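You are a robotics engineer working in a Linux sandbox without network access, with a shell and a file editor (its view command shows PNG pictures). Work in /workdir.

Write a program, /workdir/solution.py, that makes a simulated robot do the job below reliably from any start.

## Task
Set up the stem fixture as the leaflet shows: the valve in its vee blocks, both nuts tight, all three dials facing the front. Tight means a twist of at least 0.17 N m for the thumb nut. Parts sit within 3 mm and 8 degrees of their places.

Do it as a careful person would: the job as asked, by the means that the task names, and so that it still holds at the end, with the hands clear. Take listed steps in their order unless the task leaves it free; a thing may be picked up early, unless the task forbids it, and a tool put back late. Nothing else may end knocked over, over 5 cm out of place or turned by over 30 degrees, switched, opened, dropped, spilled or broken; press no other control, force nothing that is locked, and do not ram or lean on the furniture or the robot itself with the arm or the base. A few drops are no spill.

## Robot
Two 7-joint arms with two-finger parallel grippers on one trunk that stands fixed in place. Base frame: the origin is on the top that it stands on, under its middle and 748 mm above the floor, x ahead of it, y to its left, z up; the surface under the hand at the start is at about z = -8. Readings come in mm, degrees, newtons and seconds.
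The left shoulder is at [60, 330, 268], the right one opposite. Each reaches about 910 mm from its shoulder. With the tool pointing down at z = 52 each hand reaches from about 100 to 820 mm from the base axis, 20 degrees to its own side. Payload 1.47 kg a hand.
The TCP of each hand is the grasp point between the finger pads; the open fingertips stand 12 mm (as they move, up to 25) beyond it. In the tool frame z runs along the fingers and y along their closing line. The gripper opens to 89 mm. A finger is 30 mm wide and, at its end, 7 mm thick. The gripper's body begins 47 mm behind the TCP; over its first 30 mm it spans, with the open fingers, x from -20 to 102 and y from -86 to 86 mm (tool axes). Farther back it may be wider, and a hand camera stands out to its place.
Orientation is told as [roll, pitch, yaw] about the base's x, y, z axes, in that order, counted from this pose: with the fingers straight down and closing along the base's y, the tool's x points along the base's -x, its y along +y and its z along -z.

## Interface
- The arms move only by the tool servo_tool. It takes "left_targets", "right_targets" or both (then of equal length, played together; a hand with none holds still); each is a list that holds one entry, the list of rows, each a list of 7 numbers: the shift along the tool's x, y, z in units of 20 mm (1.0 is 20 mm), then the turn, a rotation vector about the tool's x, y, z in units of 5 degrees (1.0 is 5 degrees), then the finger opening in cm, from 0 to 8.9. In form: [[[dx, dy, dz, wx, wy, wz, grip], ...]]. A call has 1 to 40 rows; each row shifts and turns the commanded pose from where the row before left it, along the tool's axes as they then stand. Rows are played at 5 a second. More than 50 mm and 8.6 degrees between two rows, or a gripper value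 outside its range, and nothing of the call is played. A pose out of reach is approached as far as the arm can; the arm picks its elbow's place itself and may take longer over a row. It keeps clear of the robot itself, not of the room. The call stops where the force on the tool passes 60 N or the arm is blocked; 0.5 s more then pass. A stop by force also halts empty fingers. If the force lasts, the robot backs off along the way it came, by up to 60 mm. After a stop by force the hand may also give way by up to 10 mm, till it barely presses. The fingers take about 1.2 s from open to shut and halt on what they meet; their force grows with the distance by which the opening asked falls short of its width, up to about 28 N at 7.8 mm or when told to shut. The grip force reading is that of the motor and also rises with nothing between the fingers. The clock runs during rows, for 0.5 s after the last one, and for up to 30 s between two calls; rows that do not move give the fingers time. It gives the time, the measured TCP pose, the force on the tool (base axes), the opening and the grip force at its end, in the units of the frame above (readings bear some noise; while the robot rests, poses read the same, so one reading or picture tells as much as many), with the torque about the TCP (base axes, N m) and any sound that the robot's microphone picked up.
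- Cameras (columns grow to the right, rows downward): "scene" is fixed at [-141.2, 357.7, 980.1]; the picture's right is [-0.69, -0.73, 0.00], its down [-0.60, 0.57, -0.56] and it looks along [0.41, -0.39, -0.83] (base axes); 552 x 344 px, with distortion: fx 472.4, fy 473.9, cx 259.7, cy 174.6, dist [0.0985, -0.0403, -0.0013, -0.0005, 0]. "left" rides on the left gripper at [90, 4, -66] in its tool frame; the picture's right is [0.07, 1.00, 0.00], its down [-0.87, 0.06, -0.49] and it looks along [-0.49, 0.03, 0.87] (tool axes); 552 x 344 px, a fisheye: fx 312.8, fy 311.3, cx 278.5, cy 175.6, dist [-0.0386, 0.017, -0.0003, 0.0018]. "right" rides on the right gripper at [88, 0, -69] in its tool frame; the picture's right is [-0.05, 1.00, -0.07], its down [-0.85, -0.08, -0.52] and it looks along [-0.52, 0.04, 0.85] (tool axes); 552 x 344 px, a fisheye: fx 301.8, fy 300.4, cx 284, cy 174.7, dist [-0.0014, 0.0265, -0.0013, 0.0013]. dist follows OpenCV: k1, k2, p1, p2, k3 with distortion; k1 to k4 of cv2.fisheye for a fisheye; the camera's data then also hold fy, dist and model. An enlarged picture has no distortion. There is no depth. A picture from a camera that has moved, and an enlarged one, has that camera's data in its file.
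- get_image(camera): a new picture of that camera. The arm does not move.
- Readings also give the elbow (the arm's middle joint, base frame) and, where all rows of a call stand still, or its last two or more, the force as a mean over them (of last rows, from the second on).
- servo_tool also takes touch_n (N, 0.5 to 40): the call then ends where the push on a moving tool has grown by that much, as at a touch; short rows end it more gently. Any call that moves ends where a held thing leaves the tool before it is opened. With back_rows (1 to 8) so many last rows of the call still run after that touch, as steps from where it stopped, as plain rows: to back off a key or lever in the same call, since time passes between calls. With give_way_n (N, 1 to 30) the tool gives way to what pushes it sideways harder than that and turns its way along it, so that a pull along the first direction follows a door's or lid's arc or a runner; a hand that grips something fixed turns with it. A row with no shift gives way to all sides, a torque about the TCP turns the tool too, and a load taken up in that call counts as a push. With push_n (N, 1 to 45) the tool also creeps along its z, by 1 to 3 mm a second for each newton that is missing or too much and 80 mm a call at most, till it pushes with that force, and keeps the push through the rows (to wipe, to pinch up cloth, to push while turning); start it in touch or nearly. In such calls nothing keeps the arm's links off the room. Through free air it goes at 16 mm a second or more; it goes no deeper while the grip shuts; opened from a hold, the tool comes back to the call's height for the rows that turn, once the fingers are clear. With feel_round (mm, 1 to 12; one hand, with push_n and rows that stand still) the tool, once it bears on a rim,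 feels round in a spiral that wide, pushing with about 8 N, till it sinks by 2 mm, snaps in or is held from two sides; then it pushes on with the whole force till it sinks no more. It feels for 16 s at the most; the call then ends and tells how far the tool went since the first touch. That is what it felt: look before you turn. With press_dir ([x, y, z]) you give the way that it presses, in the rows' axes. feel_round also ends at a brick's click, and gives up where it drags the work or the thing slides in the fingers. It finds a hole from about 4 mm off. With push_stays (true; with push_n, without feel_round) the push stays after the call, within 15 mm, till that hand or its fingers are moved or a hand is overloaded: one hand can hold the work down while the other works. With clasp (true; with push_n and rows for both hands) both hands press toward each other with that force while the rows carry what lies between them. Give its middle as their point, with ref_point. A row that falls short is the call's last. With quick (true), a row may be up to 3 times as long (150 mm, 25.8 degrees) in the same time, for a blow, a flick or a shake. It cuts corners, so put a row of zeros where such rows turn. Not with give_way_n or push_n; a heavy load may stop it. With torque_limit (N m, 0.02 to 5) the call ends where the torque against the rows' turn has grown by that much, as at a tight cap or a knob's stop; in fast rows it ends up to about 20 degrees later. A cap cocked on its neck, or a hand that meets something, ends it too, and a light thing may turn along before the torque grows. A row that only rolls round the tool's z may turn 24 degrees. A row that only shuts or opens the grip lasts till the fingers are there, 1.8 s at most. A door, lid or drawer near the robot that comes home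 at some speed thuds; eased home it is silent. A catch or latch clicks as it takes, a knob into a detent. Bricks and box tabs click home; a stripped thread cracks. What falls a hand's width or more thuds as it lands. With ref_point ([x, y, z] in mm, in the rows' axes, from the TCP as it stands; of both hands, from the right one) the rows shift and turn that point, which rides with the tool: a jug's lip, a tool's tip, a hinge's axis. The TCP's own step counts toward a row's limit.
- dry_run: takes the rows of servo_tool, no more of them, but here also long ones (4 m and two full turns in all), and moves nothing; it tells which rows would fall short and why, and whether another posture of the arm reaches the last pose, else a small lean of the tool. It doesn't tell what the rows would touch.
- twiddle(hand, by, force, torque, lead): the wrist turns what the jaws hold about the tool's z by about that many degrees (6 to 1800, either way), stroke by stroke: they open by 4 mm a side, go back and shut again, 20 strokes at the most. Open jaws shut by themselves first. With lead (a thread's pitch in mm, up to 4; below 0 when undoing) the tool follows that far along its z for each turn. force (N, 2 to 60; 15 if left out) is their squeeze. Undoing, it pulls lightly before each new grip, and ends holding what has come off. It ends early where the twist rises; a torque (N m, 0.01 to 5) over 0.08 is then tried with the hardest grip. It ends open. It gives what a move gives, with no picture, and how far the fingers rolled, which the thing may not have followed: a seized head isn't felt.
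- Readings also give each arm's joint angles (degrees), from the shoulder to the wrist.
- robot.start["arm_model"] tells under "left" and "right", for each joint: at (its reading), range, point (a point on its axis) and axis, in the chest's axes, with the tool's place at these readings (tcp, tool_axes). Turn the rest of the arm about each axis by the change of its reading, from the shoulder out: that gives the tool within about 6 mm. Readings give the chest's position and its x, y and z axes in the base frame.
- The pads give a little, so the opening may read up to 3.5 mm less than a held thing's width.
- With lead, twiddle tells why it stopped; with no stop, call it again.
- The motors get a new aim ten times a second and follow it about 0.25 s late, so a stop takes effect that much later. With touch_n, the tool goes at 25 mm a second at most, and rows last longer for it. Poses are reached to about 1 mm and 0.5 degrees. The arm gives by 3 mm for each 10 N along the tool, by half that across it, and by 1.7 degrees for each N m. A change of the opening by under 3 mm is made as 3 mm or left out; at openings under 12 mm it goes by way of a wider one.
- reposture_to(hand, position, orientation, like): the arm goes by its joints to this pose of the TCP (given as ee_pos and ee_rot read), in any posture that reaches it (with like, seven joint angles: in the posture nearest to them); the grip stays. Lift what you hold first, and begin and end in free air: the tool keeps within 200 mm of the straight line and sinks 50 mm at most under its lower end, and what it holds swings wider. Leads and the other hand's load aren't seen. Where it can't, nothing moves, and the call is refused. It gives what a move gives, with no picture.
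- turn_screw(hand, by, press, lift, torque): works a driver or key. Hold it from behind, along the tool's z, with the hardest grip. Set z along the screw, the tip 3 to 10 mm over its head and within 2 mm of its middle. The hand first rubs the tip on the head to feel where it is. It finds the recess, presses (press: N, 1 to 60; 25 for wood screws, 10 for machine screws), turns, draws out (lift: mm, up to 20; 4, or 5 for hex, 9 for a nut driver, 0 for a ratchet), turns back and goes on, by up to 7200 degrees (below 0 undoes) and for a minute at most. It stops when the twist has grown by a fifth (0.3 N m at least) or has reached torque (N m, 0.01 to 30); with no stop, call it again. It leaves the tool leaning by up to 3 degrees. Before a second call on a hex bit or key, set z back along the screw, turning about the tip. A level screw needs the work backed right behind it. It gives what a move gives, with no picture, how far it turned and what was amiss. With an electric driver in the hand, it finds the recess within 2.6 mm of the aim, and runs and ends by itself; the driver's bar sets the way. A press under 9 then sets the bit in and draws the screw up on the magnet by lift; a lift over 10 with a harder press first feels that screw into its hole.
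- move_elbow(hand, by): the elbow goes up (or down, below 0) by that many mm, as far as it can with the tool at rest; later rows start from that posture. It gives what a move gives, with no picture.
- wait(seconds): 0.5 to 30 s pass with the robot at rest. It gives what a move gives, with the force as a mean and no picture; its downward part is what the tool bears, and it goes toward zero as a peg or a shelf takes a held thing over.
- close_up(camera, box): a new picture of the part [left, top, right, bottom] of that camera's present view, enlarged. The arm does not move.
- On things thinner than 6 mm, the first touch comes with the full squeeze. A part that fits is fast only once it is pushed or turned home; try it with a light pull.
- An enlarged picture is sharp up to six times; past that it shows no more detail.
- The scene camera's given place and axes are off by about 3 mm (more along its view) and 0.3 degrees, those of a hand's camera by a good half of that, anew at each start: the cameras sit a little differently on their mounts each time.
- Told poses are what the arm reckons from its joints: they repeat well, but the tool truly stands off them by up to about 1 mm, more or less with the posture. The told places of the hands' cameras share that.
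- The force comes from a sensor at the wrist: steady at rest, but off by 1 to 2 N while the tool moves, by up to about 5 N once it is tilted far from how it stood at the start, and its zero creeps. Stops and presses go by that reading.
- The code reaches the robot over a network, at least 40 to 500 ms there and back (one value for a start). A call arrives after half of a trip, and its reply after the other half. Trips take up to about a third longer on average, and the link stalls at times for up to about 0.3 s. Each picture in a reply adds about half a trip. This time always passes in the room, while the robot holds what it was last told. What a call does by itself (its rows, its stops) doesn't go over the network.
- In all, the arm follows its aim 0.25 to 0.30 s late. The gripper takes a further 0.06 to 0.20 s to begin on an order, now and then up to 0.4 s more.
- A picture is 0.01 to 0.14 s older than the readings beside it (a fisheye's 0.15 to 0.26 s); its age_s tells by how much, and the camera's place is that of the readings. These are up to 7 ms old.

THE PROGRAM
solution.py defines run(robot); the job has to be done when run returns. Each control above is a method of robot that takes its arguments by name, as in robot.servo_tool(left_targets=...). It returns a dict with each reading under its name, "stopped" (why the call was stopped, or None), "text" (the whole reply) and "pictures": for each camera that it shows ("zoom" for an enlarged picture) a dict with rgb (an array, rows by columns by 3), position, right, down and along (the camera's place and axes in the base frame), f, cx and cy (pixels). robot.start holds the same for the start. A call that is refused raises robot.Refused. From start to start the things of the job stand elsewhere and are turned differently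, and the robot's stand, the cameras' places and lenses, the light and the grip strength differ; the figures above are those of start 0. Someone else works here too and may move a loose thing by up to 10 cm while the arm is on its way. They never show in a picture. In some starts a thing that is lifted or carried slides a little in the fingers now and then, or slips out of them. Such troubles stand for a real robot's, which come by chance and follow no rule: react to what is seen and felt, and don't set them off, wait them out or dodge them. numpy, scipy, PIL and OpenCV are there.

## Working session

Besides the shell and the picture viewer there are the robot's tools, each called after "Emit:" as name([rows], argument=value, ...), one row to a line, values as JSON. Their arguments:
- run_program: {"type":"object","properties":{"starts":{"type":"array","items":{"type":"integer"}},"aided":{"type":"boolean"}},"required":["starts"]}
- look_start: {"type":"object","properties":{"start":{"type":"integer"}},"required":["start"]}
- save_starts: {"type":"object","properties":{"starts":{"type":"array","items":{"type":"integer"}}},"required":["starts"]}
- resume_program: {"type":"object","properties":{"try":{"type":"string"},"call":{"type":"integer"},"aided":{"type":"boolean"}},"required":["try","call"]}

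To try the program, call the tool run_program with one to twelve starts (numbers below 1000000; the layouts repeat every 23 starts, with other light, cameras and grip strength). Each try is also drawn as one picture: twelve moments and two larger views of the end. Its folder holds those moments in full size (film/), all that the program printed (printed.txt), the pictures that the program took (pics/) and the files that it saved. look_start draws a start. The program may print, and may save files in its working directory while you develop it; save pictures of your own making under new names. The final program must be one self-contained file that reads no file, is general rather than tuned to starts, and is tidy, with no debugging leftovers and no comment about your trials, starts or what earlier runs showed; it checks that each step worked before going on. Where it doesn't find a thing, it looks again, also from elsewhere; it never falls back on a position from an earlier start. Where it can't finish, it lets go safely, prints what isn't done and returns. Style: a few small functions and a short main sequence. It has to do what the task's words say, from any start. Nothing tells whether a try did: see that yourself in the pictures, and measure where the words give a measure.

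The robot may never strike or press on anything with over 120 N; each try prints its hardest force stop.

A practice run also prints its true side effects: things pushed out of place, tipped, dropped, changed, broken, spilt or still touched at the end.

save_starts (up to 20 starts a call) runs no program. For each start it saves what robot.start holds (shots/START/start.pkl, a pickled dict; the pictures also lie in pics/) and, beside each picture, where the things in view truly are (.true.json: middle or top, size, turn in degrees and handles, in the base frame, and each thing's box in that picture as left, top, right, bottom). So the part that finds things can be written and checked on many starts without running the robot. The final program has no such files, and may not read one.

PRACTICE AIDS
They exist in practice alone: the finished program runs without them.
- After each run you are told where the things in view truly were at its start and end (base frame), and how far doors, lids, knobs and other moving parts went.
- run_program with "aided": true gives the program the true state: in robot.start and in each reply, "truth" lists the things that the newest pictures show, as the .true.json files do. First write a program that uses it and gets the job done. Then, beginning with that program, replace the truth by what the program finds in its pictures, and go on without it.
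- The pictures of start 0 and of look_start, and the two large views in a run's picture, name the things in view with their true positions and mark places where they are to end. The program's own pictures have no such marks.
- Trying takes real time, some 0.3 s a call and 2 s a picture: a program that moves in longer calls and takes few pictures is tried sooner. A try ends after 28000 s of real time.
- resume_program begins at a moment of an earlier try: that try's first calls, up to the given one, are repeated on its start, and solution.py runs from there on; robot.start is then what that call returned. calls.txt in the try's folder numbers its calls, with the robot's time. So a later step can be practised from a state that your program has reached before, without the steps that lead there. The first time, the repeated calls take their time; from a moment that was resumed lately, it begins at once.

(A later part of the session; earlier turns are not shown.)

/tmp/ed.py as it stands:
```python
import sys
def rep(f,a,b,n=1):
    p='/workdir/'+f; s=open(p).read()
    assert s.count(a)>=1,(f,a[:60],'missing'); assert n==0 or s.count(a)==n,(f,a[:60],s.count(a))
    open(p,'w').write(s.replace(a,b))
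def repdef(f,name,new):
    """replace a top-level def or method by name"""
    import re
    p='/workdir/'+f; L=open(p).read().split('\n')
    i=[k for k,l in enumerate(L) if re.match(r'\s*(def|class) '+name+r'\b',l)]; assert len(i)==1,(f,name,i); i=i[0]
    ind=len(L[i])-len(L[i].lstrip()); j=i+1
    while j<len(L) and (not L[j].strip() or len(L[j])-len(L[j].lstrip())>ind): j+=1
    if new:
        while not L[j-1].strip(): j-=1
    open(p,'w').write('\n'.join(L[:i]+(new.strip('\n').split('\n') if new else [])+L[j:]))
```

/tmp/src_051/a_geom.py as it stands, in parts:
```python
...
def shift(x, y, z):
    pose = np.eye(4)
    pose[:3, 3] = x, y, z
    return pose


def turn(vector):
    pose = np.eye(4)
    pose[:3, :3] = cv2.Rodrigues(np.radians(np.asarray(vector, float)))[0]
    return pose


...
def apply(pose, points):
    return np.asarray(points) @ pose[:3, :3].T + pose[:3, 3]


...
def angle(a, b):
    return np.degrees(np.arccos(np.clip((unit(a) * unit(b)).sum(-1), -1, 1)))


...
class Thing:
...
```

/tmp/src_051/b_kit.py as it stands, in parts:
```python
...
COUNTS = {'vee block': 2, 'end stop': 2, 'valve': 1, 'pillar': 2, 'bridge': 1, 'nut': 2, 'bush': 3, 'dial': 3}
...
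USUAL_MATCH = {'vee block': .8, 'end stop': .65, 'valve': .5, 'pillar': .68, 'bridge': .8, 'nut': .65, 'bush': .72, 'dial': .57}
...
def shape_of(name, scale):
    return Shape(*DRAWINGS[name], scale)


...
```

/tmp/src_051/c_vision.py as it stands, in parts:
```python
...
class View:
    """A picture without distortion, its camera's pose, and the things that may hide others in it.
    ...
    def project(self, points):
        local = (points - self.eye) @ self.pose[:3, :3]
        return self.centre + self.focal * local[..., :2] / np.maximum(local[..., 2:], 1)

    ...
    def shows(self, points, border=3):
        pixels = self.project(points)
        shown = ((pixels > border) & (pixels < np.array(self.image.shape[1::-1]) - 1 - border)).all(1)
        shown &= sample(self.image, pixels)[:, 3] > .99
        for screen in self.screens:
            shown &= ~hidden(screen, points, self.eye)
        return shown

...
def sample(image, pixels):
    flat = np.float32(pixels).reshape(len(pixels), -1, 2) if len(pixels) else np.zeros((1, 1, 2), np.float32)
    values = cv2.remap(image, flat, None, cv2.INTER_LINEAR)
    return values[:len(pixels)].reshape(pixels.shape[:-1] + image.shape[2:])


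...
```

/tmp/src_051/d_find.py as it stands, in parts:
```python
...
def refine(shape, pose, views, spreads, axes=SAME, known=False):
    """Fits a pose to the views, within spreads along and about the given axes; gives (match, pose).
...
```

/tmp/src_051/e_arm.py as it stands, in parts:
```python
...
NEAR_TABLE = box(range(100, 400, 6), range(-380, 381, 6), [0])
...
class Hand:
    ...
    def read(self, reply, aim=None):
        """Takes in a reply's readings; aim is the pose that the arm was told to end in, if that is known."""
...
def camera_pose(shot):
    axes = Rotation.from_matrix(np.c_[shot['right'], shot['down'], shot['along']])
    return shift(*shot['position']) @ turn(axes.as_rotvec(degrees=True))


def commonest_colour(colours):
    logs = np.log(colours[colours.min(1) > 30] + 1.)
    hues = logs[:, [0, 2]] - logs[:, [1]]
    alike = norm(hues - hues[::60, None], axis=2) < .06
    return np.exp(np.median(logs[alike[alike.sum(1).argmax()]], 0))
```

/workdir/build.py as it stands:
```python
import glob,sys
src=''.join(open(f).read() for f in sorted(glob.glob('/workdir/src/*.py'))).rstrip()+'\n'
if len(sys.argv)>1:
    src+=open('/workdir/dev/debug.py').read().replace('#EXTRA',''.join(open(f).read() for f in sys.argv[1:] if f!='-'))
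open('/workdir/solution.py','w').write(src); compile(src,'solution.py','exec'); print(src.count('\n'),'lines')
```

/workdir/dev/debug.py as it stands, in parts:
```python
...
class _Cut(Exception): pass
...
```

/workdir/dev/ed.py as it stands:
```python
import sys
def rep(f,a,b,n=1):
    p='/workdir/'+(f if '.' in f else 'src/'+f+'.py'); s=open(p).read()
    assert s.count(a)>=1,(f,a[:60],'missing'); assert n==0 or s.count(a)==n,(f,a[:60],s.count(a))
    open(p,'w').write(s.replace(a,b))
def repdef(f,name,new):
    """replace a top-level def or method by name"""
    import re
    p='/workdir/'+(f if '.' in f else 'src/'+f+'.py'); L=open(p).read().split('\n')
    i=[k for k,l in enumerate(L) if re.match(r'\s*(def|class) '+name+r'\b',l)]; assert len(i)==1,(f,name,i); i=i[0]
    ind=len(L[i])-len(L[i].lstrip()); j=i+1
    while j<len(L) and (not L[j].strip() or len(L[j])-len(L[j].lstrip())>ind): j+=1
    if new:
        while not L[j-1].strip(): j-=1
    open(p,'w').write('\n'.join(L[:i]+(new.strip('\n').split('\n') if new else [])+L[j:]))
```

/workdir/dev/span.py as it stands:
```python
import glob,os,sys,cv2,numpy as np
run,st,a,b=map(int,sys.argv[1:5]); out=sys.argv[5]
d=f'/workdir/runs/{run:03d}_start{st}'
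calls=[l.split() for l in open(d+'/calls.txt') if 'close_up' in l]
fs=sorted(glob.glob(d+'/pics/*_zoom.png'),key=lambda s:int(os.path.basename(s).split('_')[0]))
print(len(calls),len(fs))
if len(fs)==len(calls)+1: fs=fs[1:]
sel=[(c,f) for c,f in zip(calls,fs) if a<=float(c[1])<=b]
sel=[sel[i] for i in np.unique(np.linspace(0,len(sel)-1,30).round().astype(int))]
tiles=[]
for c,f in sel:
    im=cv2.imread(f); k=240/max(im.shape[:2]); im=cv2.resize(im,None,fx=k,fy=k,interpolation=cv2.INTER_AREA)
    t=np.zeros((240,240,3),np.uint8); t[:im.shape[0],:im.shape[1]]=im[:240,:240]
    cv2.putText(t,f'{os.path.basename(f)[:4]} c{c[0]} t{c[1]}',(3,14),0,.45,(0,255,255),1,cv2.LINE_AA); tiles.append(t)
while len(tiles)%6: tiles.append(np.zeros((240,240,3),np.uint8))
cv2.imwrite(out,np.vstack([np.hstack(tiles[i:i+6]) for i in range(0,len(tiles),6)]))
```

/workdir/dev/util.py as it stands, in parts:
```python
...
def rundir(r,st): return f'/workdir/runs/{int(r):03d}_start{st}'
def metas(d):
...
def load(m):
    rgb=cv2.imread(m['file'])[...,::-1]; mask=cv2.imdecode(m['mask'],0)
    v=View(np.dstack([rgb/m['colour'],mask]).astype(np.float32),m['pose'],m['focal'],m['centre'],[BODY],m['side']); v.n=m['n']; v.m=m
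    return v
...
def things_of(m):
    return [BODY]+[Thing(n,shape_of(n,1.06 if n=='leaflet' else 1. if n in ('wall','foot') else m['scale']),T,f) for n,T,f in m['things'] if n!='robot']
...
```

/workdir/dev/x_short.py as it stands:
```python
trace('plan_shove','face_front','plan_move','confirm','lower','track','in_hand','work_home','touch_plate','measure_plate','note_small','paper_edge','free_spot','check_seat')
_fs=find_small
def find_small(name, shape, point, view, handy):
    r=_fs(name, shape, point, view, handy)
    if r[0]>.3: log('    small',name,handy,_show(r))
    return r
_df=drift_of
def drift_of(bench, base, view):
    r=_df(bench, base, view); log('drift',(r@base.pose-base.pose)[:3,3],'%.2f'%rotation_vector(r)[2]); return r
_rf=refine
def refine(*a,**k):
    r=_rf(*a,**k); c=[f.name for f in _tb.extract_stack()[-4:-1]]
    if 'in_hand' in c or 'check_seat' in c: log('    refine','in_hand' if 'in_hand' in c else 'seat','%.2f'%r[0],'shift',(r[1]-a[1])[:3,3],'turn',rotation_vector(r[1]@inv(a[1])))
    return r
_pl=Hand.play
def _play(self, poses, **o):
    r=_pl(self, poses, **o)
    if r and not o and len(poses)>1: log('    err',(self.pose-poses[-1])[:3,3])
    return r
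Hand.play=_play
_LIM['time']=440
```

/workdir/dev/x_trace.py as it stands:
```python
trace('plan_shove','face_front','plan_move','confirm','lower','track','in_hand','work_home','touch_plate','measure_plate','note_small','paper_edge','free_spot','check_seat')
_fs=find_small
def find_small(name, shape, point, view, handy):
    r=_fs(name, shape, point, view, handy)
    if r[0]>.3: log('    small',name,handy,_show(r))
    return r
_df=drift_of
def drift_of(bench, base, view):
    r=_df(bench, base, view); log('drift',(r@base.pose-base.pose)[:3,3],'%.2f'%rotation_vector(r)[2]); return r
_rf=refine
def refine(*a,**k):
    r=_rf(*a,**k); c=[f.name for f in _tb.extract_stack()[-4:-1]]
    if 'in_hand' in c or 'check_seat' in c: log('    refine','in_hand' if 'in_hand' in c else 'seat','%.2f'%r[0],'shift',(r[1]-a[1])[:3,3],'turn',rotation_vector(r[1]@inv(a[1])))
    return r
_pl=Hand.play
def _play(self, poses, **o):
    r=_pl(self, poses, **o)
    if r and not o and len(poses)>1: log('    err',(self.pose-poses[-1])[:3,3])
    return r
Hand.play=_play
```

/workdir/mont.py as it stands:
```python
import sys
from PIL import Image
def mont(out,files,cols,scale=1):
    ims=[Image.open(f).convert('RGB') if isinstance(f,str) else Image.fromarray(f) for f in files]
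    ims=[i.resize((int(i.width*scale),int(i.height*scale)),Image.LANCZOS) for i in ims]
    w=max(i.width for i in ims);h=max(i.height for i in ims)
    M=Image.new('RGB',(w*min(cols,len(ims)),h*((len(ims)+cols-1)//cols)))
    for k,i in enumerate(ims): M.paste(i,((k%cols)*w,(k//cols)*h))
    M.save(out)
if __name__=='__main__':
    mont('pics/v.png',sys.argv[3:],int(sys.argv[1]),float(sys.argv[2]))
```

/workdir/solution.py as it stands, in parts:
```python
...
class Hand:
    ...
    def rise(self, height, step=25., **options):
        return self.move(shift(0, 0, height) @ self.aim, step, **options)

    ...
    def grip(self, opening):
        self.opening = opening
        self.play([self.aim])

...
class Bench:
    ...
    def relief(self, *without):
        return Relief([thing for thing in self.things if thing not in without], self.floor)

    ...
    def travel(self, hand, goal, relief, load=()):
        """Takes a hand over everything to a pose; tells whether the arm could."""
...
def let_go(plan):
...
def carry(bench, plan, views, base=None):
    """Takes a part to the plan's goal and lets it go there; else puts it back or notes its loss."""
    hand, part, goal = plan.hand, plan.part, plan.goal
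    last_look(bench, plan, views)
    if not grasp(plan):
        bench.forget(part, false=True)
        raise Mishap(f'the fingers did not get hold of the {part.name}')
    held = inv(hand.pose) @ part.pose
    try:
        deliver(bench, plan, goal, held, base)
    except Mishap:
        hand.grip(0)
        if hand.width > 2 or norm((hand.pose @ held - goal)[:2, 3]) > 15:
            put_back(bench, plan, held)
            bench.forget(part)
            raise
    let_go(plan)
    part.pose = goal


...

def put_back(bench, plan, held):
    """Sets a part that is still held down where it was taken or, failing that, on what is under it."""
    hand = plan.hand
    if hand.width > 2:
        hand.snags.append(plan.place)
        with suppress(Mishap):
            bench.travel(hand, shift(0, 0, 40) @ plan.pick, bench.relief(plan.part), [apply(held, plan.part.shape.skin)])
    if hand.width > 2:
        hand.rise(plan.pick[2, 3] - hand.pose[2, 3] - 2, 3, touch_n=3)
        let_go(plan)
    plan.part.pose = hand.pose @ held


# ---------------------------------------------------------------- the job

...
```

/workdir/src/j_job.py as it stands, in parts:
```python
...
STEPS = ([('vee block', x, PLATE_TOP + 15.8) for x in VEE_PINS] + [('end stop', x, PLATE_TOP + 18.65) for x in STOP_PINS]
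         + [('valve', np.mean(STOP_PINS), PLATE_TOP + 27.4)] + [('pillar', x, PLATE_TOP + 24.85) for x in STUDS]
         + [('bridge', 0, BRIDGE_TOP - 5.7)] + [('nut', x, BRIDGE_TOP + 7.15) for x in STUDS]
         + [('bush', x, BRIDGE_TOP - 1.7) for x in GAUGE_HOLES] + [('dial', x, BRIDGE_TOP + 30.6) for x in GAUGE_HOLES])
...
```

View /workdir/pics/a.png

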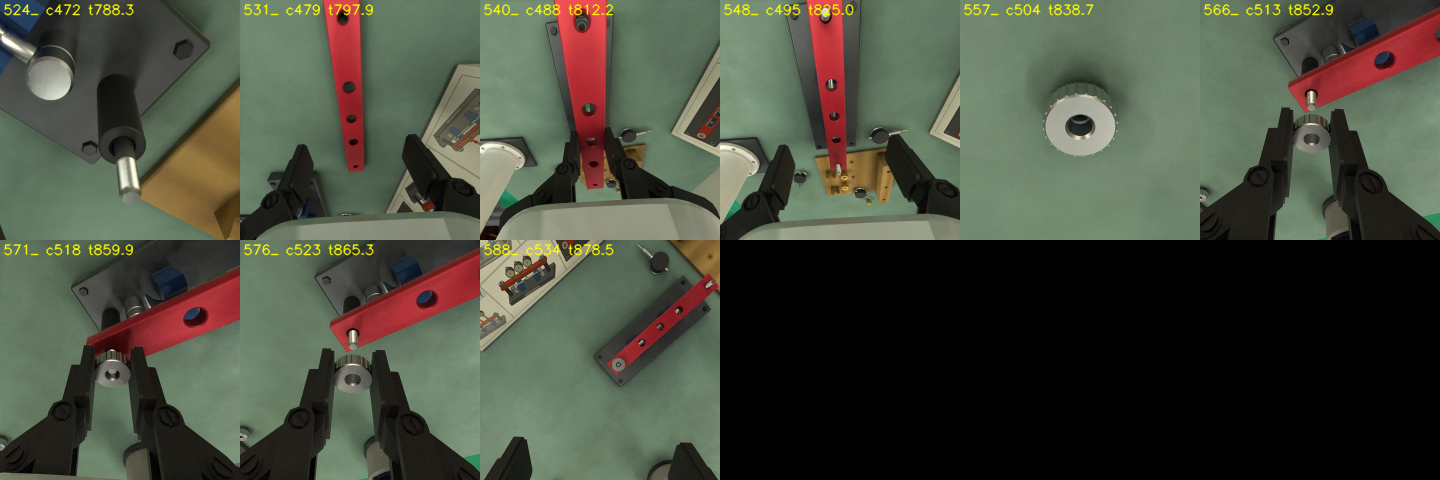

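View /workdir/pics/b.png

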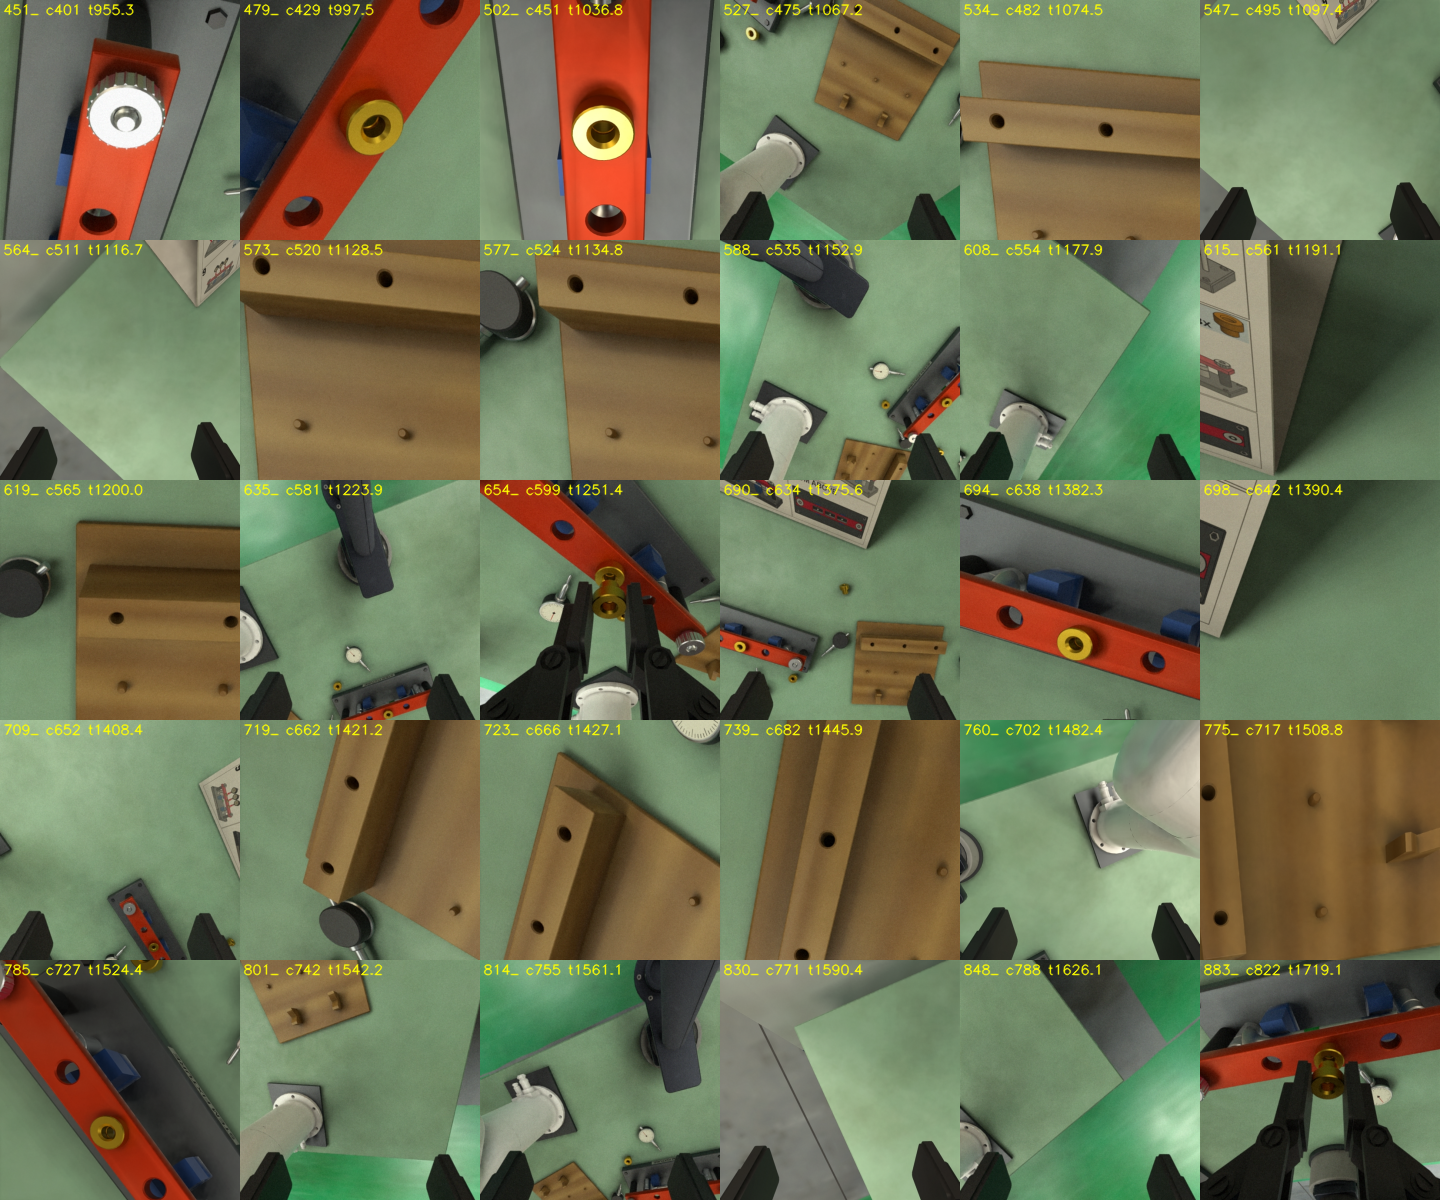

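```bash
cd /workdir && cat > /tmp/t1.py <<'E'
exec(open('dev/util.py').read())
import json
def vs(st,a,b):
    d=rundir(55,st); calls=[l.split() for l in open(d+'/calls.txt') if 'close_up' in l]
    fs=sorted(glob.glob(d+'/pics/*_zoom.json'),key=lambda s:int(os.path.basename(s).split('_')[0]))
    def rd(f):
        j=json.load(open(f)); return j,View(None,camera_pose(j),j['f'],(j['cx'],j['cy']))
    j,v=rd(fs[0]); rgb=cv2.imread(fs[0][:-4]+'png')[...,::-1]; col=commonest_colour(sample(np.ascontiguousarray(rgb),v.project(NEAR_TABLE)))
    for c,f in zip(calls,fs):
        if a<=float(c[1])<=b:
            j,v=rd(f); rgb=cv2.imread(f[:-4]+'png')[...,::-1]; v.image=np.dstack([rgb/col,np.ones(rgb.shape[:2])]).astype(np.float32); v.t=float(c[1]); yield v
for st,name,c,bc,yaw,a,b in ((3012,'nut',(312,-66.5,87),(317.3,-171.5,67),-87,870,1700),(3013,'bush',(319,-56,70.5),(319,-56,66.3),-88.2,975,1240)):
    goal=shift(*c); sh=shape_of(name,1.); br=Thing('bridge',shape_of('bridge',1.),shift(*bc)@turn(yaw*Z),True); got=[]
    for v in vs(st,a,b):
        if v.shows(apply(goal,sh.corners)).all() and v.focal/norm(v.eye-c)>2:
            v.screens=[br]; s,p=refine(sh,goal,[v],(1,1,3,3,3,8),known=True); got.append(v)
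            print(st,v.t,round(norm(v.eye-c)),round(angle(v.eye-c,Z)),round(s,2),(p-goal)[:3,3].round(1),round(angle(p[:3,2],Z),1))
    s,p=refine(sh,goal,got[-6:],(1,1,3,3,3,8),known=True); print('all',round(s,2),(p-goal)[:3,3].round(1),round(angle(p[:3,2],Z),1))
E
cat > /tmp/t2.py <<'E'
exec(open('dev/util.py').read())
t0=time.time(); res={}
for d in sorted(glob.glob('runs/053_start*')):
    if time.time()-t0>35: break
    seen={}
    for m in metas(d):
        th=things_of(m); pl=[t for t in th if t.name=='plate']
        if not pl: continue
        done=sum(t.fixed and t.name in COUNTS for t in th); v=None
        for name,x,z in STEPS[done+1:done+2]:
            if name=='dial' or seen.get(name,0)>=3: continue
            goal=pl[0].pose@shift(x*m['scale'],0,z*m['scale'])@turn(-90*Y*(name=='valve')); sh=shape_of(name,m['scale'])
            if m['focal']/norm(m['pose'][:3,3]-goal[:3,3])<1.5 or norm(m['pose'][:3,3]-goal[:3,3])>330: continue
            v=load(m)
            if v.shows(apply(goal,sh.corners)).all():
                v.screens=[t for t in th if t.name!='wall' and norm(t.middle-goal[:3,3])<t.shape.radius+sh.radius+50]
                s,p=refine(sh,goal,[v],(1,1,3,3,3,8),known=True); seen[name]=seen.get(name,0)+1
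                ok=norm((p-goal)[:3,3]*[.7,.7,1])<2.5 and angle(p[:3,2],goal[:3,2])<6
                res.setdefault(name,[]).append(round(float(s*ok),2))
for k,v in res.items(): print('empty',k,len(v),'limit',round(max(.35,USUAL_MATCH[k]-.3),2),sorted(v)[-5:])
E
(timeout 50 python3 /tmp/t1.py > /tmp/o1 2>&1 &  timeout 50 python3 /tmp/t2.py > /tmp/o2 2>&1; wait); cat /tmp/o1 /tmp/o2; python3 dev/span.py 55 3013 965 1066 pics/b.png; sed -n 408,470p runs/055_start3013/calls.txt | awk '{printf "%s@%s:%s  ",$1,$2,$4}'
```

```text
3012 1002.7 409 35 0.23 [-0.4 -0.2  2.9] 0.9
3012 1126.2 130 58 0.55 [-0.9  0.3 -2.5] 0.6
3012 1152.1 129 60 0.56 [-1.   0.1 -2.6] 0.5
3012 1185.9 128 60 0.2 [-0.1  0.1  0.4] 1.7
3012 1688.2 138 72 0.21 [-0.5  0.4  0.5] 0.6
all 0.41 [-1.2  0.  -2.7] 0.4
3013 977.1 152 38 0.13 [-0.2  0.3 -0. ] 1.2
3013 992.8 172 33 0.12 [ 0.3 -0.3 -0.9] 0.2
3013 997.5 230 36 0.06 [-0.1  0.1 -0.9] 0.7
3013 1003.8 229 23 0.13 [-0.2 -0.4  0.9] 0.1
3013 1017.6 223 19 0.13 [0.  0.1 0.1] 0.4
3013 1030.7 221 19 0.67 [-0.9  0.8 -1.9] 1.4
3013 1036.8 172 29 0.7 [-0.7  0.6 -2.4] 0.8
3013 1224.2 438 37 0.06 [-0.1  0.  -0.6] 0.3
all 0.23 [-0.7  0.6 -2.2] 0.5
Traceback (most recent call last):
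  File "/tmp/t2.py", line 7, in <module>
    th=things_of(m); pl=[t for t in th if t.name=='plate']
  File "<string>", line 44, in things_of
  File "/workdir/src/b_kit.py", line 114, in shape_of
    return Shape(*DRAWINGS[name], scale)
                  ~~~~~~~~^^^^^^
KeyError: 'large leaflet'
1007 1007
408@964.8:close_up  409@966.5:servo_tool  410@967.3:servo_tool  411@970.3:servo_tool  412@971.7:servo_tool  413@973.3:servo_tool  414@973.4:dry_run  415@976.0:servo_tool  416@977.0:wait  417@977.1:close_up  418@978.0:servo_tool  419@980.7:servo_tool  420@986.3:servo_tool  421@988.1:servo_tool  422@989.7:servo_tool  423@991.7:servo_tool  424@992.7:wait  425@992.8:close_up  426@993.0:dry_run  427@996.4:servo_tool  428@997.4:wait  429@997.5:close_up  430@997.7:dry_run  431@1002.7:servo_tool  432@1003.8:wait  433@1003.8:close_up  434@1012.9:dry_run  435@1016.5:servo_tool  436@1017.5:wait  437@1017.6:close_up  438@1017.8:dry_run  439@1022.6:servo_tool  440@1023.8:move_elbow  441@1023.9:dry_run  442@1029.6:servo_tool  443@1030.7:wait  444@1030.7:close_up  445@1033.8:servo_tool  446@1033.9:dry_run  447@1034.0:dry_run  448@1034.1:dry_run  449@1035.7:servo_tool  450@1036.7:wait  451@1036.8:close_up  452@1039.5:servo_tool  453@1040.3:servo_tool  454@1043.3:servo_tool  455@1044.5:servo_tool  456@1045.8:servo_tool  457@1046.6:servo_tool  458@1046.7:dry_run  459@1047.6:servo_tool  460@1047.7:dry_run  461@1050.3:servo_tool  462@1051.3:wait  463@1051.4:close_up  464@1051.7:close_up  465@1053.8:dry_run  466@1057.2:servo_tool  467@1058.3:wait  468@1058.3:close_up  469@1058.7:dry_run  470@1062.1:servo_tool  
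```

View /workdir/pics/b.png

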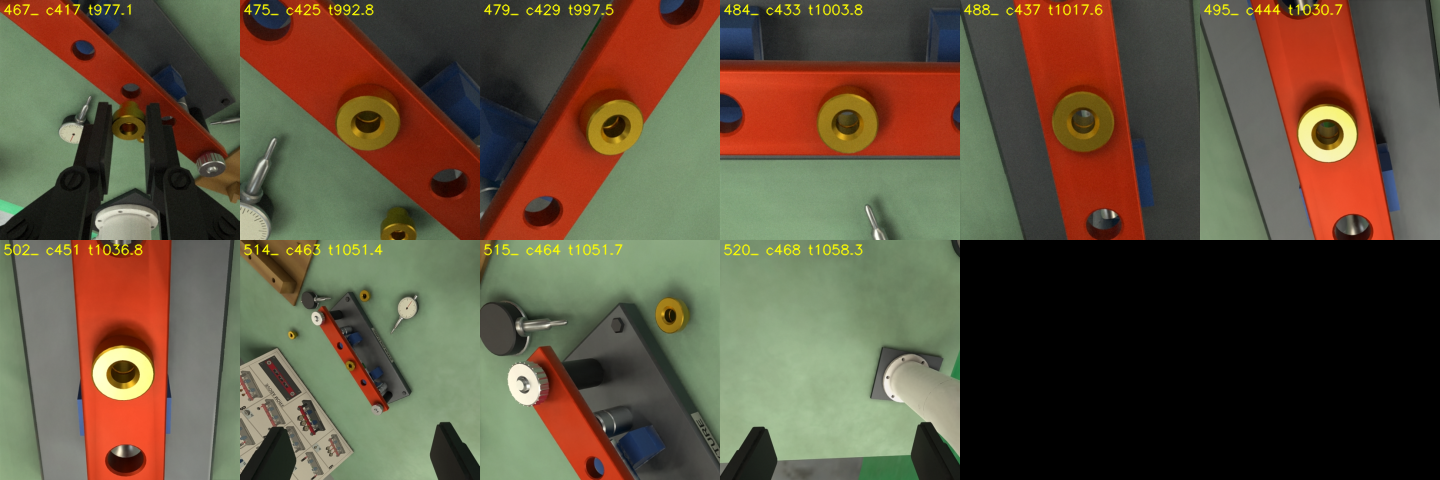

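```bash
cd /workdir && sed -i "s/th=things_of(m); pl/th=things_of(m) if 'large leaflet' not in [t[0] for t in m['things']] else []; pl/; s/>35: break/>18: break/" /tmp/t2.py; (timeout 30 python3 /tmp/t2.py > /tmp/o2 2>&1 &) ; grep -m1 -B32 twiddle runs/053_start2025/log.txt | cut -c1-190; grep twiddle runs/053_start2025/log.txt | head -4 | cut -c1-420; python3 - <<'E'
import glob
for d in sorted(glob.glob('/workdir/runs/05[345]_start*')):
    L=[l.split() for l in open(d+'/calls.txt')]; out=[];cur=[]
    for a,b in zip(L,L[1:]):
        if b[3]=='twiddle': cur.append(float(b[1])-float(a[1]))
        elif cur: out.append(round(sum(cur[:-1]))); cur=[]
    print(d[-4:],out,end='; ')
E
sleep 15; cat /tmp/o2
```

```text
[659 t1174 c210]     small nut False [0.34 (286.4 334.8 2.4|x13 z65/3)]
[659 t1174 c210] track [ (290.9 335.1 -2.5|x-1 z0/-135) [v122] [8 8 0.30 0.01 0.01 8] 5] -> [0.55 (290.9 335.1 -2.5|x-1 z0/-141)] cpu 0.1
[659 t1174 c210] confirm [ nut(290.9 335.1 -2.5|x-1 z0/-141) [v122]] -> None cpu 0.5
[660 t1176 c210]   . l 1  [296.5 335.4  71.6] [  0   0 179] F [-0.3  0.2  0. ] w 32.3 J [-28 -36  35 173  30  41 -22] 
[661 t1177 c210]   . l 1  [295.8 334.8  67.3] [  0   0 179] F [-0.1  0.2 -0.2] w 32.3 J [-28 -34  35 173  30  40 -22] 
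[662 t1180 c210]   . l 12 {'touch_n': 4} [295.8 334.8  20.6] [  0   0 179] F [-0.2  0.5  0. ] w 32.3 J [-30 -18  39 175  31  22 -22] 
[663 t1182 c210]   . l 1  [295.8 334.8  20.7] [  0   0 179] F [-0.3  0.3  0.4] w 24.4 J [-30 -18  39 175  31  22 -22] 
[664 t1184 c210]   . l 5 {'touch_n': 15} [296.3 334.7  40.6] [  0   0 179] F [-0.2  0.1 -0.3] w 24.4 J [-30 -26  39 174  32  30 -23] 
[666 t1187 c210]   . l 11  [304.9 117.7 133.4] [  0   0 145] F [-0.1  0.4 -0.1] w 24.4 J [-11 -32  52 152  31  53 -18] 
[666 t1187 c210]     err [-0.5 -0.1 -0.5]
[668 t1188 c210]   pic 123 left [301.1 120.7 101.7] 70 f 481
[668 t1188 c210]     refine in_hand 0.64 shift [-0.3  0.3  0.2] turn [-0.   0.2  0. ]
[668 t1188 c210] in_hand [ [1.27 nut(301.1 121.2 110.6|x-35 z0/19) left 23.58 (295.9 335.0 20.0|x-1 z180/35) (305.6 118.0 107.2|x-35 z180/-139)] v123 (-4.8 -0.3 23.2|x0 z180/153)] -> [(-5.0 
[668 t1188 c210] drift [-0.1  0.1  0.1] -0.00
[669 t1189 c210]   . l 1  [305.  118.1 133.1] [  0   0 145] F [ 0.2  0.6 -0.2] w 24.4 J [-11 -32  52 152  31  53 -18] 
[670 t1192 c210]   . l 12 {'touch_n': 3.5} [305.1 117.9 107.1] [  0   0 145] F [-0.1  0.2  0. ] w 24.4 J [-12 -27  56 154  31  46 -17] stopped in row 12 (left hand): the force on the tool ch
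[670 t1192 c210] lower [left (305.3 117.7 107.6|x-35 z180/96)] -> -0.49 cpu 0.0
[670 t1192 c210] work_home [[1.27 nut(301.1 121.2 110.6|x-35 z0/19) left 23.58 (295.9 335.0 20.0|x-1 z180/35) (305.6 118.0 107.2|x-35 z180/-139)] (-5.0 -0.4 22.9|x0 z180/-130) (305.3 117.7 1
[671 t1194 c210]   . l 1  [305.1 117.9 107. ] [  0   0 145] F [-0.2  0.1  0. ] w 32.3 J [-12 -27  56 154  31  46 -17] 
[672 t1195 c210]   . l 5  [305.3 118.  162.3] [  0   0 145] F [-0.1  0.4 -0.5] w 32.3 J [ -9 -35  48 150  29  59 -18] 
[672 t1195 c210]     err [0.4 0.3 0.2]
[673 t1197 c210]   . l 1  [305.4 117.8 162.1] [  0   0 145] F [-0.3  0.3 -0.4] w 87.6 J [ -9 -35  48 150  29  59 -18] 
[675 t1198 c210]   pic 124 left [301.5 120.8  84.7] 39 f 1192
[675 t1198 c210]     refine seat 0.74 shift [-0.1 -0.2 -0.7] turn [0.1 0.1 0. ]
[675 t1198 c210] check_seat [ nut(301.5 120.8 84.7|x-35 z0/41)] -> None cpu 0.1
[676 t1200 c210]   . l 1  [305.4 117.8 162.1] [  0   0 145] F [-0.6  0.4 -0.4] w 32.8 J [ -9 -35  48 150  29  59 -18] 
[680 t1202 c211]   . l 3  [300.9 121.1 156.9] [  0   0 145] F [-0.3  0.3  0.2] w 88.4 J [ -8 -35  47 152  30  58 -18] 
[680 t1202 c211]     err [-0.6  0.3 -0.3]
[681 t1204 c211]   . l 1  [300.9 121.1 156.8] [  0   0 145] F [-0.4  0.2 -0.1] w 32.8 J [ -8 -35  47 152  30  58 -18] 
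[682 t1205 c211]   . l 1  [301.2 120.6 152.1] [  0   0 145] F [-0.3  0.4 -0.1] w 32.8 J [ -8 -35  48 152  30  57 -18] 
[683 t1208 c211]   . l 12 {'touch_n': 4} [301.7 120.7 107.6] [  0   0 145] F [-0.2  0.3 -0.1] w 32.8 J [-11 -28  54 155  32  47 -18] 
[684 t1209 c211]   . l 1  [301.5 120.5 107.6] [  0   0 145] F [-0.8 -0.2  0.3] w 24.4 J [-11 -28  54 155  32  47 -18] 
[685 t1273 c211]   . l twiddle {'by': 1080, 'lead': 1.15, 'torque': 0.25} [301.1 120.4 102.5] [  0   0 -15] F [-0.1  0.2  0.1] w 36.3 J [  42  -17   -1  158   -1   39 -153] fingers rolled: 1
[685 t1273 c211]   . l twiddle {'by': 1080, 'lead': 1.15, 'torque': 0.25} [301.1 120.4 102.5] [  0   0 -15] F [-0.1  0.2  0.1] w 36.3 J [  42  -17   -1  158   -1   39 -153] fingers rolled: 1060.0 strokes: 7
[686 t1343 c211]   . l twiddle {'by': 1080, 'lead': 1.15, 'torque': 0.25} [301.  120.7  98.9] [-1  0 46] F [-0.5 -0.1 -0.3] w 36.3 J [ 38 -17   3 158   1  38 -94] fingers rolled: 879.0 strokes: 7 stopped: the twist at the wrist rose to the torque asked for
[687 t1359 c211]   . l twiddle {'by': 1080, 'lead': 0.05, 'torque': 0.25} [300.9 120.5  97.4] [-1  0 46] F [-0.3  0.3 -0.1] w 35.2 J [ 38 -17   3 158   1  38 -94] fingers rolled: 54.0 strokes: 2 stopped: the twist at the wrist rose to the torque asked for
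[729 t1492 c215]   . r twiddle {'by': 1080, 'lead': 1.15, 'torque': 0.25} [283.5 -87.9 105.5] [ 0  0 39] F [-0.1  0.2 -0.6] w 35.2 J [ -3 -23  52 154  26  44 168] fingers rolled: 1080.0 strokes: 7
1014 [150, 189]; 2008 [134, 134]; 2022 [151, 151]; 2025 [134, 132]; 2029 [241, 180]; 2031 [137, 135]; 2035 [154, 157]; 2057 [173, 174]; 2058 [149, 162]; 2067 [149, 148]; 2070 [158, 160]; 2074 [148, 147]; 3000 [174, 173]; 3001 [156, 162]; 3002 [122, 121]; 3003 [148, 162]; 3004 [132, 137]; 3005 [148, 146]; 3006 [149, 158]; 3007 [184, 184]; 3008 [129, 132]; 3009 [184, 185]; 3010 [148, 171]; 3011 [160, 149]; 3012 []; 3013 [159, 173]; 3014 [133, 135]; 3015 [149, 151]; 3016 [122, 219]; 3017 [146, 146]; 3018 [171, 174]; 3019 [144, 147]; 3020 [136, 136]; 3021 [186, 183]; 3023 [171, 171]; empty vee block 36 limit 0.5 [0.07, 0.07, 0.08, 0.08, 0.08]
empty end stop 6 limit 0.35 [0.03, 0.04, 0.04, 0.05, 0.06]
empty valve 7 limit 0.35 [0.11, 0.12, 0.13, 0.14, 0.15]
empty bush 12 limit 0.42 [0.09, 0.09, 0.1, 0.1, 0.11]
empty pillar 2 limit 0.38 [0.02, 0.04]
```

```bash
cd /workdir && cp -r src /tmp/src_054 && python3 - <<'E'
exec(open('dev/ed.py').read())
rep('i_carry','''    """Takes a part to the plan's goal and lets it go there; else puts it back or notes its loss."""''',
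'''    """Takes a part to the plan's goal and lets it go there; else puts it back or notes its loss.

    A part that got over the goal and then left the fingers may be there, so the caller looks there first.
    """''')
rep('i_carry','''        if hand.width > 2 or norm((hand.pose @ held - goal)[:2, 3]) > 15:
            put_back(bench, plan, held)
''','''        got_there = norm((hand.pose @ held - goal)[:2, 3]) < 15
        if put_back(bench, plan, held) or not got_there:
''')
repdef('i_carry','put_back','''def put_back(bench, plan, held):
    """Sets a part down where it was taken or, failing that, on what is under it; tells whether it was still held."""
    hand = plan.hand
    if hand.width > 2:
        hand.snags.append(plan.place)
        with suppress(Mishap):
            bench.travel(hand, shift(0, 0, 40) @ plan.pick, bench.relief(plan.part), [apply(held, plan.part.shape.skin)])
        hand.grip(0)
    if still_held := hand.width > 2:
        hand.rise(plan.pick[2, 3] - hand.pose[2, 3] - 2, 3, touch_n=3)
        let_go(plan)
    plan.part.pose = hand.pose @ held
    return still_held
''')
E
diff -r /tmp/src_054 src; python3 build.py && cp solution.py /tmp/solution_056_clean.py; grep -n "3600\|24\b" -B3 -A3 dev/debug.py dev/x_trace.py | cut -c1-200 | head -40; grep -n "def run" -A16 dev/debug.py dev/x_trace.py | cut -c1-200
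```

```text
diff -r /tmp/src_054/i_carry.py src/i_carry.py
231c231,234
<     """Takes a part to the plan's goal and lets it go there; else puts it back or notes its loss."""
---
>     """Takes a part to the plan's goal and lets it go there; else puts it back or notes its loss.
> 
>     A part that got over the goal and then left the fingers may be there, so the caller looks there first.
>     """
242,243c245,246
<         if hand.width > 2 or norm((hand.pose @ held - goal)[:2, 3]) > 15:
<             put_back(bench, plan, held)
---
>         got_there = norm((hand.pose @ held - goal)[:2, 3]) < 15
>         if put_back(bench, plan, held) or not got_there:
266c269
<     """Sets a part that is still held down where it was taken or, failing that, on what is under it."""
---
>     """Sets a part down where it was taken or, failing that, on what is under it; tells whether it was still held."""
272c275,276
<     if hand.width > 2:
---
>         hand.grip(0)
>     if still_held := hand.width > 2:
275a280
>     return still_held
2004 lines
dev/debug.py-42-def _binit(self, robot): _S['bench'] = self; _init(self, robot)
dev/debug.py-43-Bench.__init__ = _binit
dev/debug.py-44-_minit = Mishap.__init__
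dev/debug.py:45:_LIM = dict(mishaps=24, time=3600)
dev/debug.py-46-class _Cut(Exception): pass
dev/debug.py-47-def _mi(self, *a):
dev/debug.py-48-    log('MISHAP', *a); _minit(self, *a); _LIM['mishaps'] -= 1
--
dev/debug.py-95-    except _Cut as e: print('CUT', e)
dev/debug.py-96-    except Exception:
dev/debug.py-97-        log(_tb.format_exc()); print(_tb.format_exc()[-700:])
dev/debug.py:87:def run(robot):
dev/debug.py-88-    t = _time.time(); robot = _Spy(robot)
dev/debug.py-89-    if robot.start['t'] > 5:
dev/debug.py-90-        ck = _S['ck'] = _pk.load(open(open('/workdir/resume.txt').read().strip(), 'rb')); del STEPS[:ck['k']]
dev/debug.py-91-        robot.start = {**robot.start, **ck['start']}
dev/debug.py-92-    _S['start'] = {k: robot.start[k] for k in ('arm_model', 'chest position')}
dev/debug.py-93-    _S['start']['pictures'] = {k: dict(v, rgb=np.zeros((344, 552, 0))) for k, v in robot.start['pictures'].items()}
dev/debug.py-94-    try: _run(robot)
dev/debug.py-95-    except _Cut as e: print('CUT', e)
dev/debug.py-96-    except Exception:
dev/debug.py-97-        log(_tb.format_exc()); print(_tb.format_exc()[-700:])
```

```bash
cd /workdir && cat dev/x_trace.py > dev/x_short.py && cat >> dev/x_short.py <<'E'

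_rd0 = Hand.read
def _rd(self, reply, aim=None):
    if reply.get('t', 0) > 1130: raise _Cut('short practice run')
    return _rd0(self, reply, aim)
Hand.read = _rd
_run_logged = run
def run(robot):
    _run_logged(robot)
    raise RuntimeError('practice build: stops early on purpose')
E
python3 build.py dev/x_short.py && python3 -c "import solution"
```

```text
2132 lines
```

Emit:
run_program(starts=[3012,3013], aided=true)

```text
start 3012: the program ran to its end; ended at 1131 s after 517 calls; force stops 0; side effects: the hand isn't clear of sf bridge; picture: runs/056_start3012/film.png
truly, at the start (base frame, mm): vee block middle [367.0, 111.0, 9.0], turned 90.0 degrees; end stop middle [392.0, -67.0, 12.0], turned -92.0 degrees; spacer pillar middle [65.0, -41.0, 18.0], turned -18.0 degrees; vee block middle [263.0, 16.0, 9.0], turned -129.0 degrees; end stop middle [198.0, 200.0, 12.0], turned 72.0 degrees; spacer pillar middle [395.0, -227.0, 18.0], turned 48.0 degrees; gauge bridge middle [424.0, 88.0, -1.0], turned -84.0 degrees; setting valve middle [312.0, -441.0, 21.0], turned -108.0 degrees; gauge bush middle [347.0, -464.0, 10.0], turned 151.0 degrees; dial gauge middle [440.0, -271.0, 2.0], turned -77.0 degrees; gauge bush middle [440.0, -595.0, 3.0], turned 105.0 degrees; dial gauge middle [411.0, -529.0, 10.0], turned -138.0 degrees; gauge bush middle [344.0, -408.0, 10.0], turned 94.0 degrees; dial gauge middle [212.0, -438.0, 2.0], turned 169.0 degrees; thumb nut middle [160.0, 234.0, 0.0], turned -62.0 degrees; thumb nut middle [327.0, 267.0, 0.0], turned 69.0 degrees
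truly, at the end (base frame, mm): vee block middle [319.0, -215.0, 28.0], turned 93.0 degrees; end stop middle [314.0, -92.0, 31.0], turned -29.0 degrees; spacer pillar middle [322.0, -276.0, 37.0], turned -59.0 degrees; vee block middle [315.0, -128.0, 28.0], turned -87.0 degrees; end stop middle [320.0, -240.0, 31.0], turned 28.0 degrees; spacer pillar middle [313.0, -67.0, 37.0], turned 96.0 degrees; gauge bridge middle [317.0, -171.0, 67.0], turned -87.0 degrees; setting valve middle [317.0, -166.0, 40.0], turned -85.0 degrees; gauge bush middle [347.0, -464.0, 10.0], turned 151.0 degrees; dial gauge middle [440.0, -271.0, 2.0], turned -77.0 degrees; gauge bush middle [440.0, -595.0, 3.0], turned 105.0 degrees; dial gauge middle [411.0, -529.0, 10.0], turned -138.0 degrees; gauge bush middle [344.0, -408.0, 10.0], turned 94.0 degrees; dial gauge middle [212.0, -438.0, 2.0], turned 169.0 degrees; thumb nut middle [322.0, -276.0, 80.0], turned -56.0 degrees; thumb nut middle [312.0, -67.0, 80.0], turned -61.0 degrees
CUT short practice run
cpu 84 wall 1054 pics 95 MB 208

start 3013: the program ran to its end; ended at 1132 s after 466 calls; force stops 0; side effects: none; picture: runs/056_start3013/film.png
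truly, at the start (base frame, mm): vee block middle [266.0, 415.0, 8.0], turned -97.0 degrees; end stop middle [509.0, 274.0, 11.0], turned -79.0 degrees; spacer pillar middle [273.0, 158.0, 17.0], turned -9.0 degrees; vee block middle [318.0, 98.0, 8.0], turned -71.0 degrees; end stop middle [242.0, 42.0, 11.0], turned 67.0 degrees; spacer pillar middle [189.0, 171.0, 17.0], turned 163.0 degrees; gauge bridge middle [443.0, 99.0, -2.0], turned -74.0 degrees; setting valve middle [291.0, -403.0, 20.0], turned -92.0 degrees; gauge bush middle [484.0, -202.0, 1.0], turned -180.0 degrees; dial gauge middle [362.0, -221.0, 1.0], turned 61.0 degrees; gauge bush middle [306.0, -226.0, 1.0], turned -104.0 degrees; dial gauge middle [204.0, -85.0, 1.0], turned 113.0 degrees; gauge bush middle [251.0, -157.0, 1.0], turned -40.0 degrees; dial gauge middle [429.0, -546.0, 1.0], turned -72.0 degrees; thumb nut middle [223.0, 340.0, -1.0], turned -143.0 degrees; thumb nut middle [284.0, 237.0, -1.0], turned 113.0 degrees
truly, at the end (base frame, mm): vee block middle [317.0, -13.0, 27.0], turned 92.0 degrees; end stop middle [316.0, 23.0, 30.0], turned -153.0 degrees; spacer pillar middle [315.0, 49.0, 36.0], turned 51.0 degrees; vee block middle [320.0, -99.0, 27.0], turned -88.0 degrees; end stop middle [321.0, -124.0, 30.0], turned 140.0 degrees; spacer pillar middle [323.0, -160.0, 36.0], turned 152.0 degrees; gauge bridge middle [319.0, -56.0, 66.0], turned -88.0 degrees; setting valve middle [318.0, -51.0, 39.0], turned -81.0 degrees; gauge bush middle [484.0, -202.0, 1.0], turned -180.0 degrees; dial gauge middle [362.0, -221.0, 1.0], turned 61.0 degrees; gauge bush middle [319.0, -56.0, 71.0], turned -99.0 degrees; dial gauge middle [204.0, -85.0, 1.0], turned 113.0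 degrees; gauge bush middle [251.0, -157.0, 1.0], turned -40.0 degrees; dial gauge middle [429.0, -546.0, 1.0], turned -72.0 degrees; thumb nut middle [322.0, -161.0, 79.0], turned 150.0 degrees; thumb nut middle [315.0, 49.0, 79.0], turned 45.0 degrees
CUT short practice run
cpu 79 wall 1119 pics 78 MB 325
```

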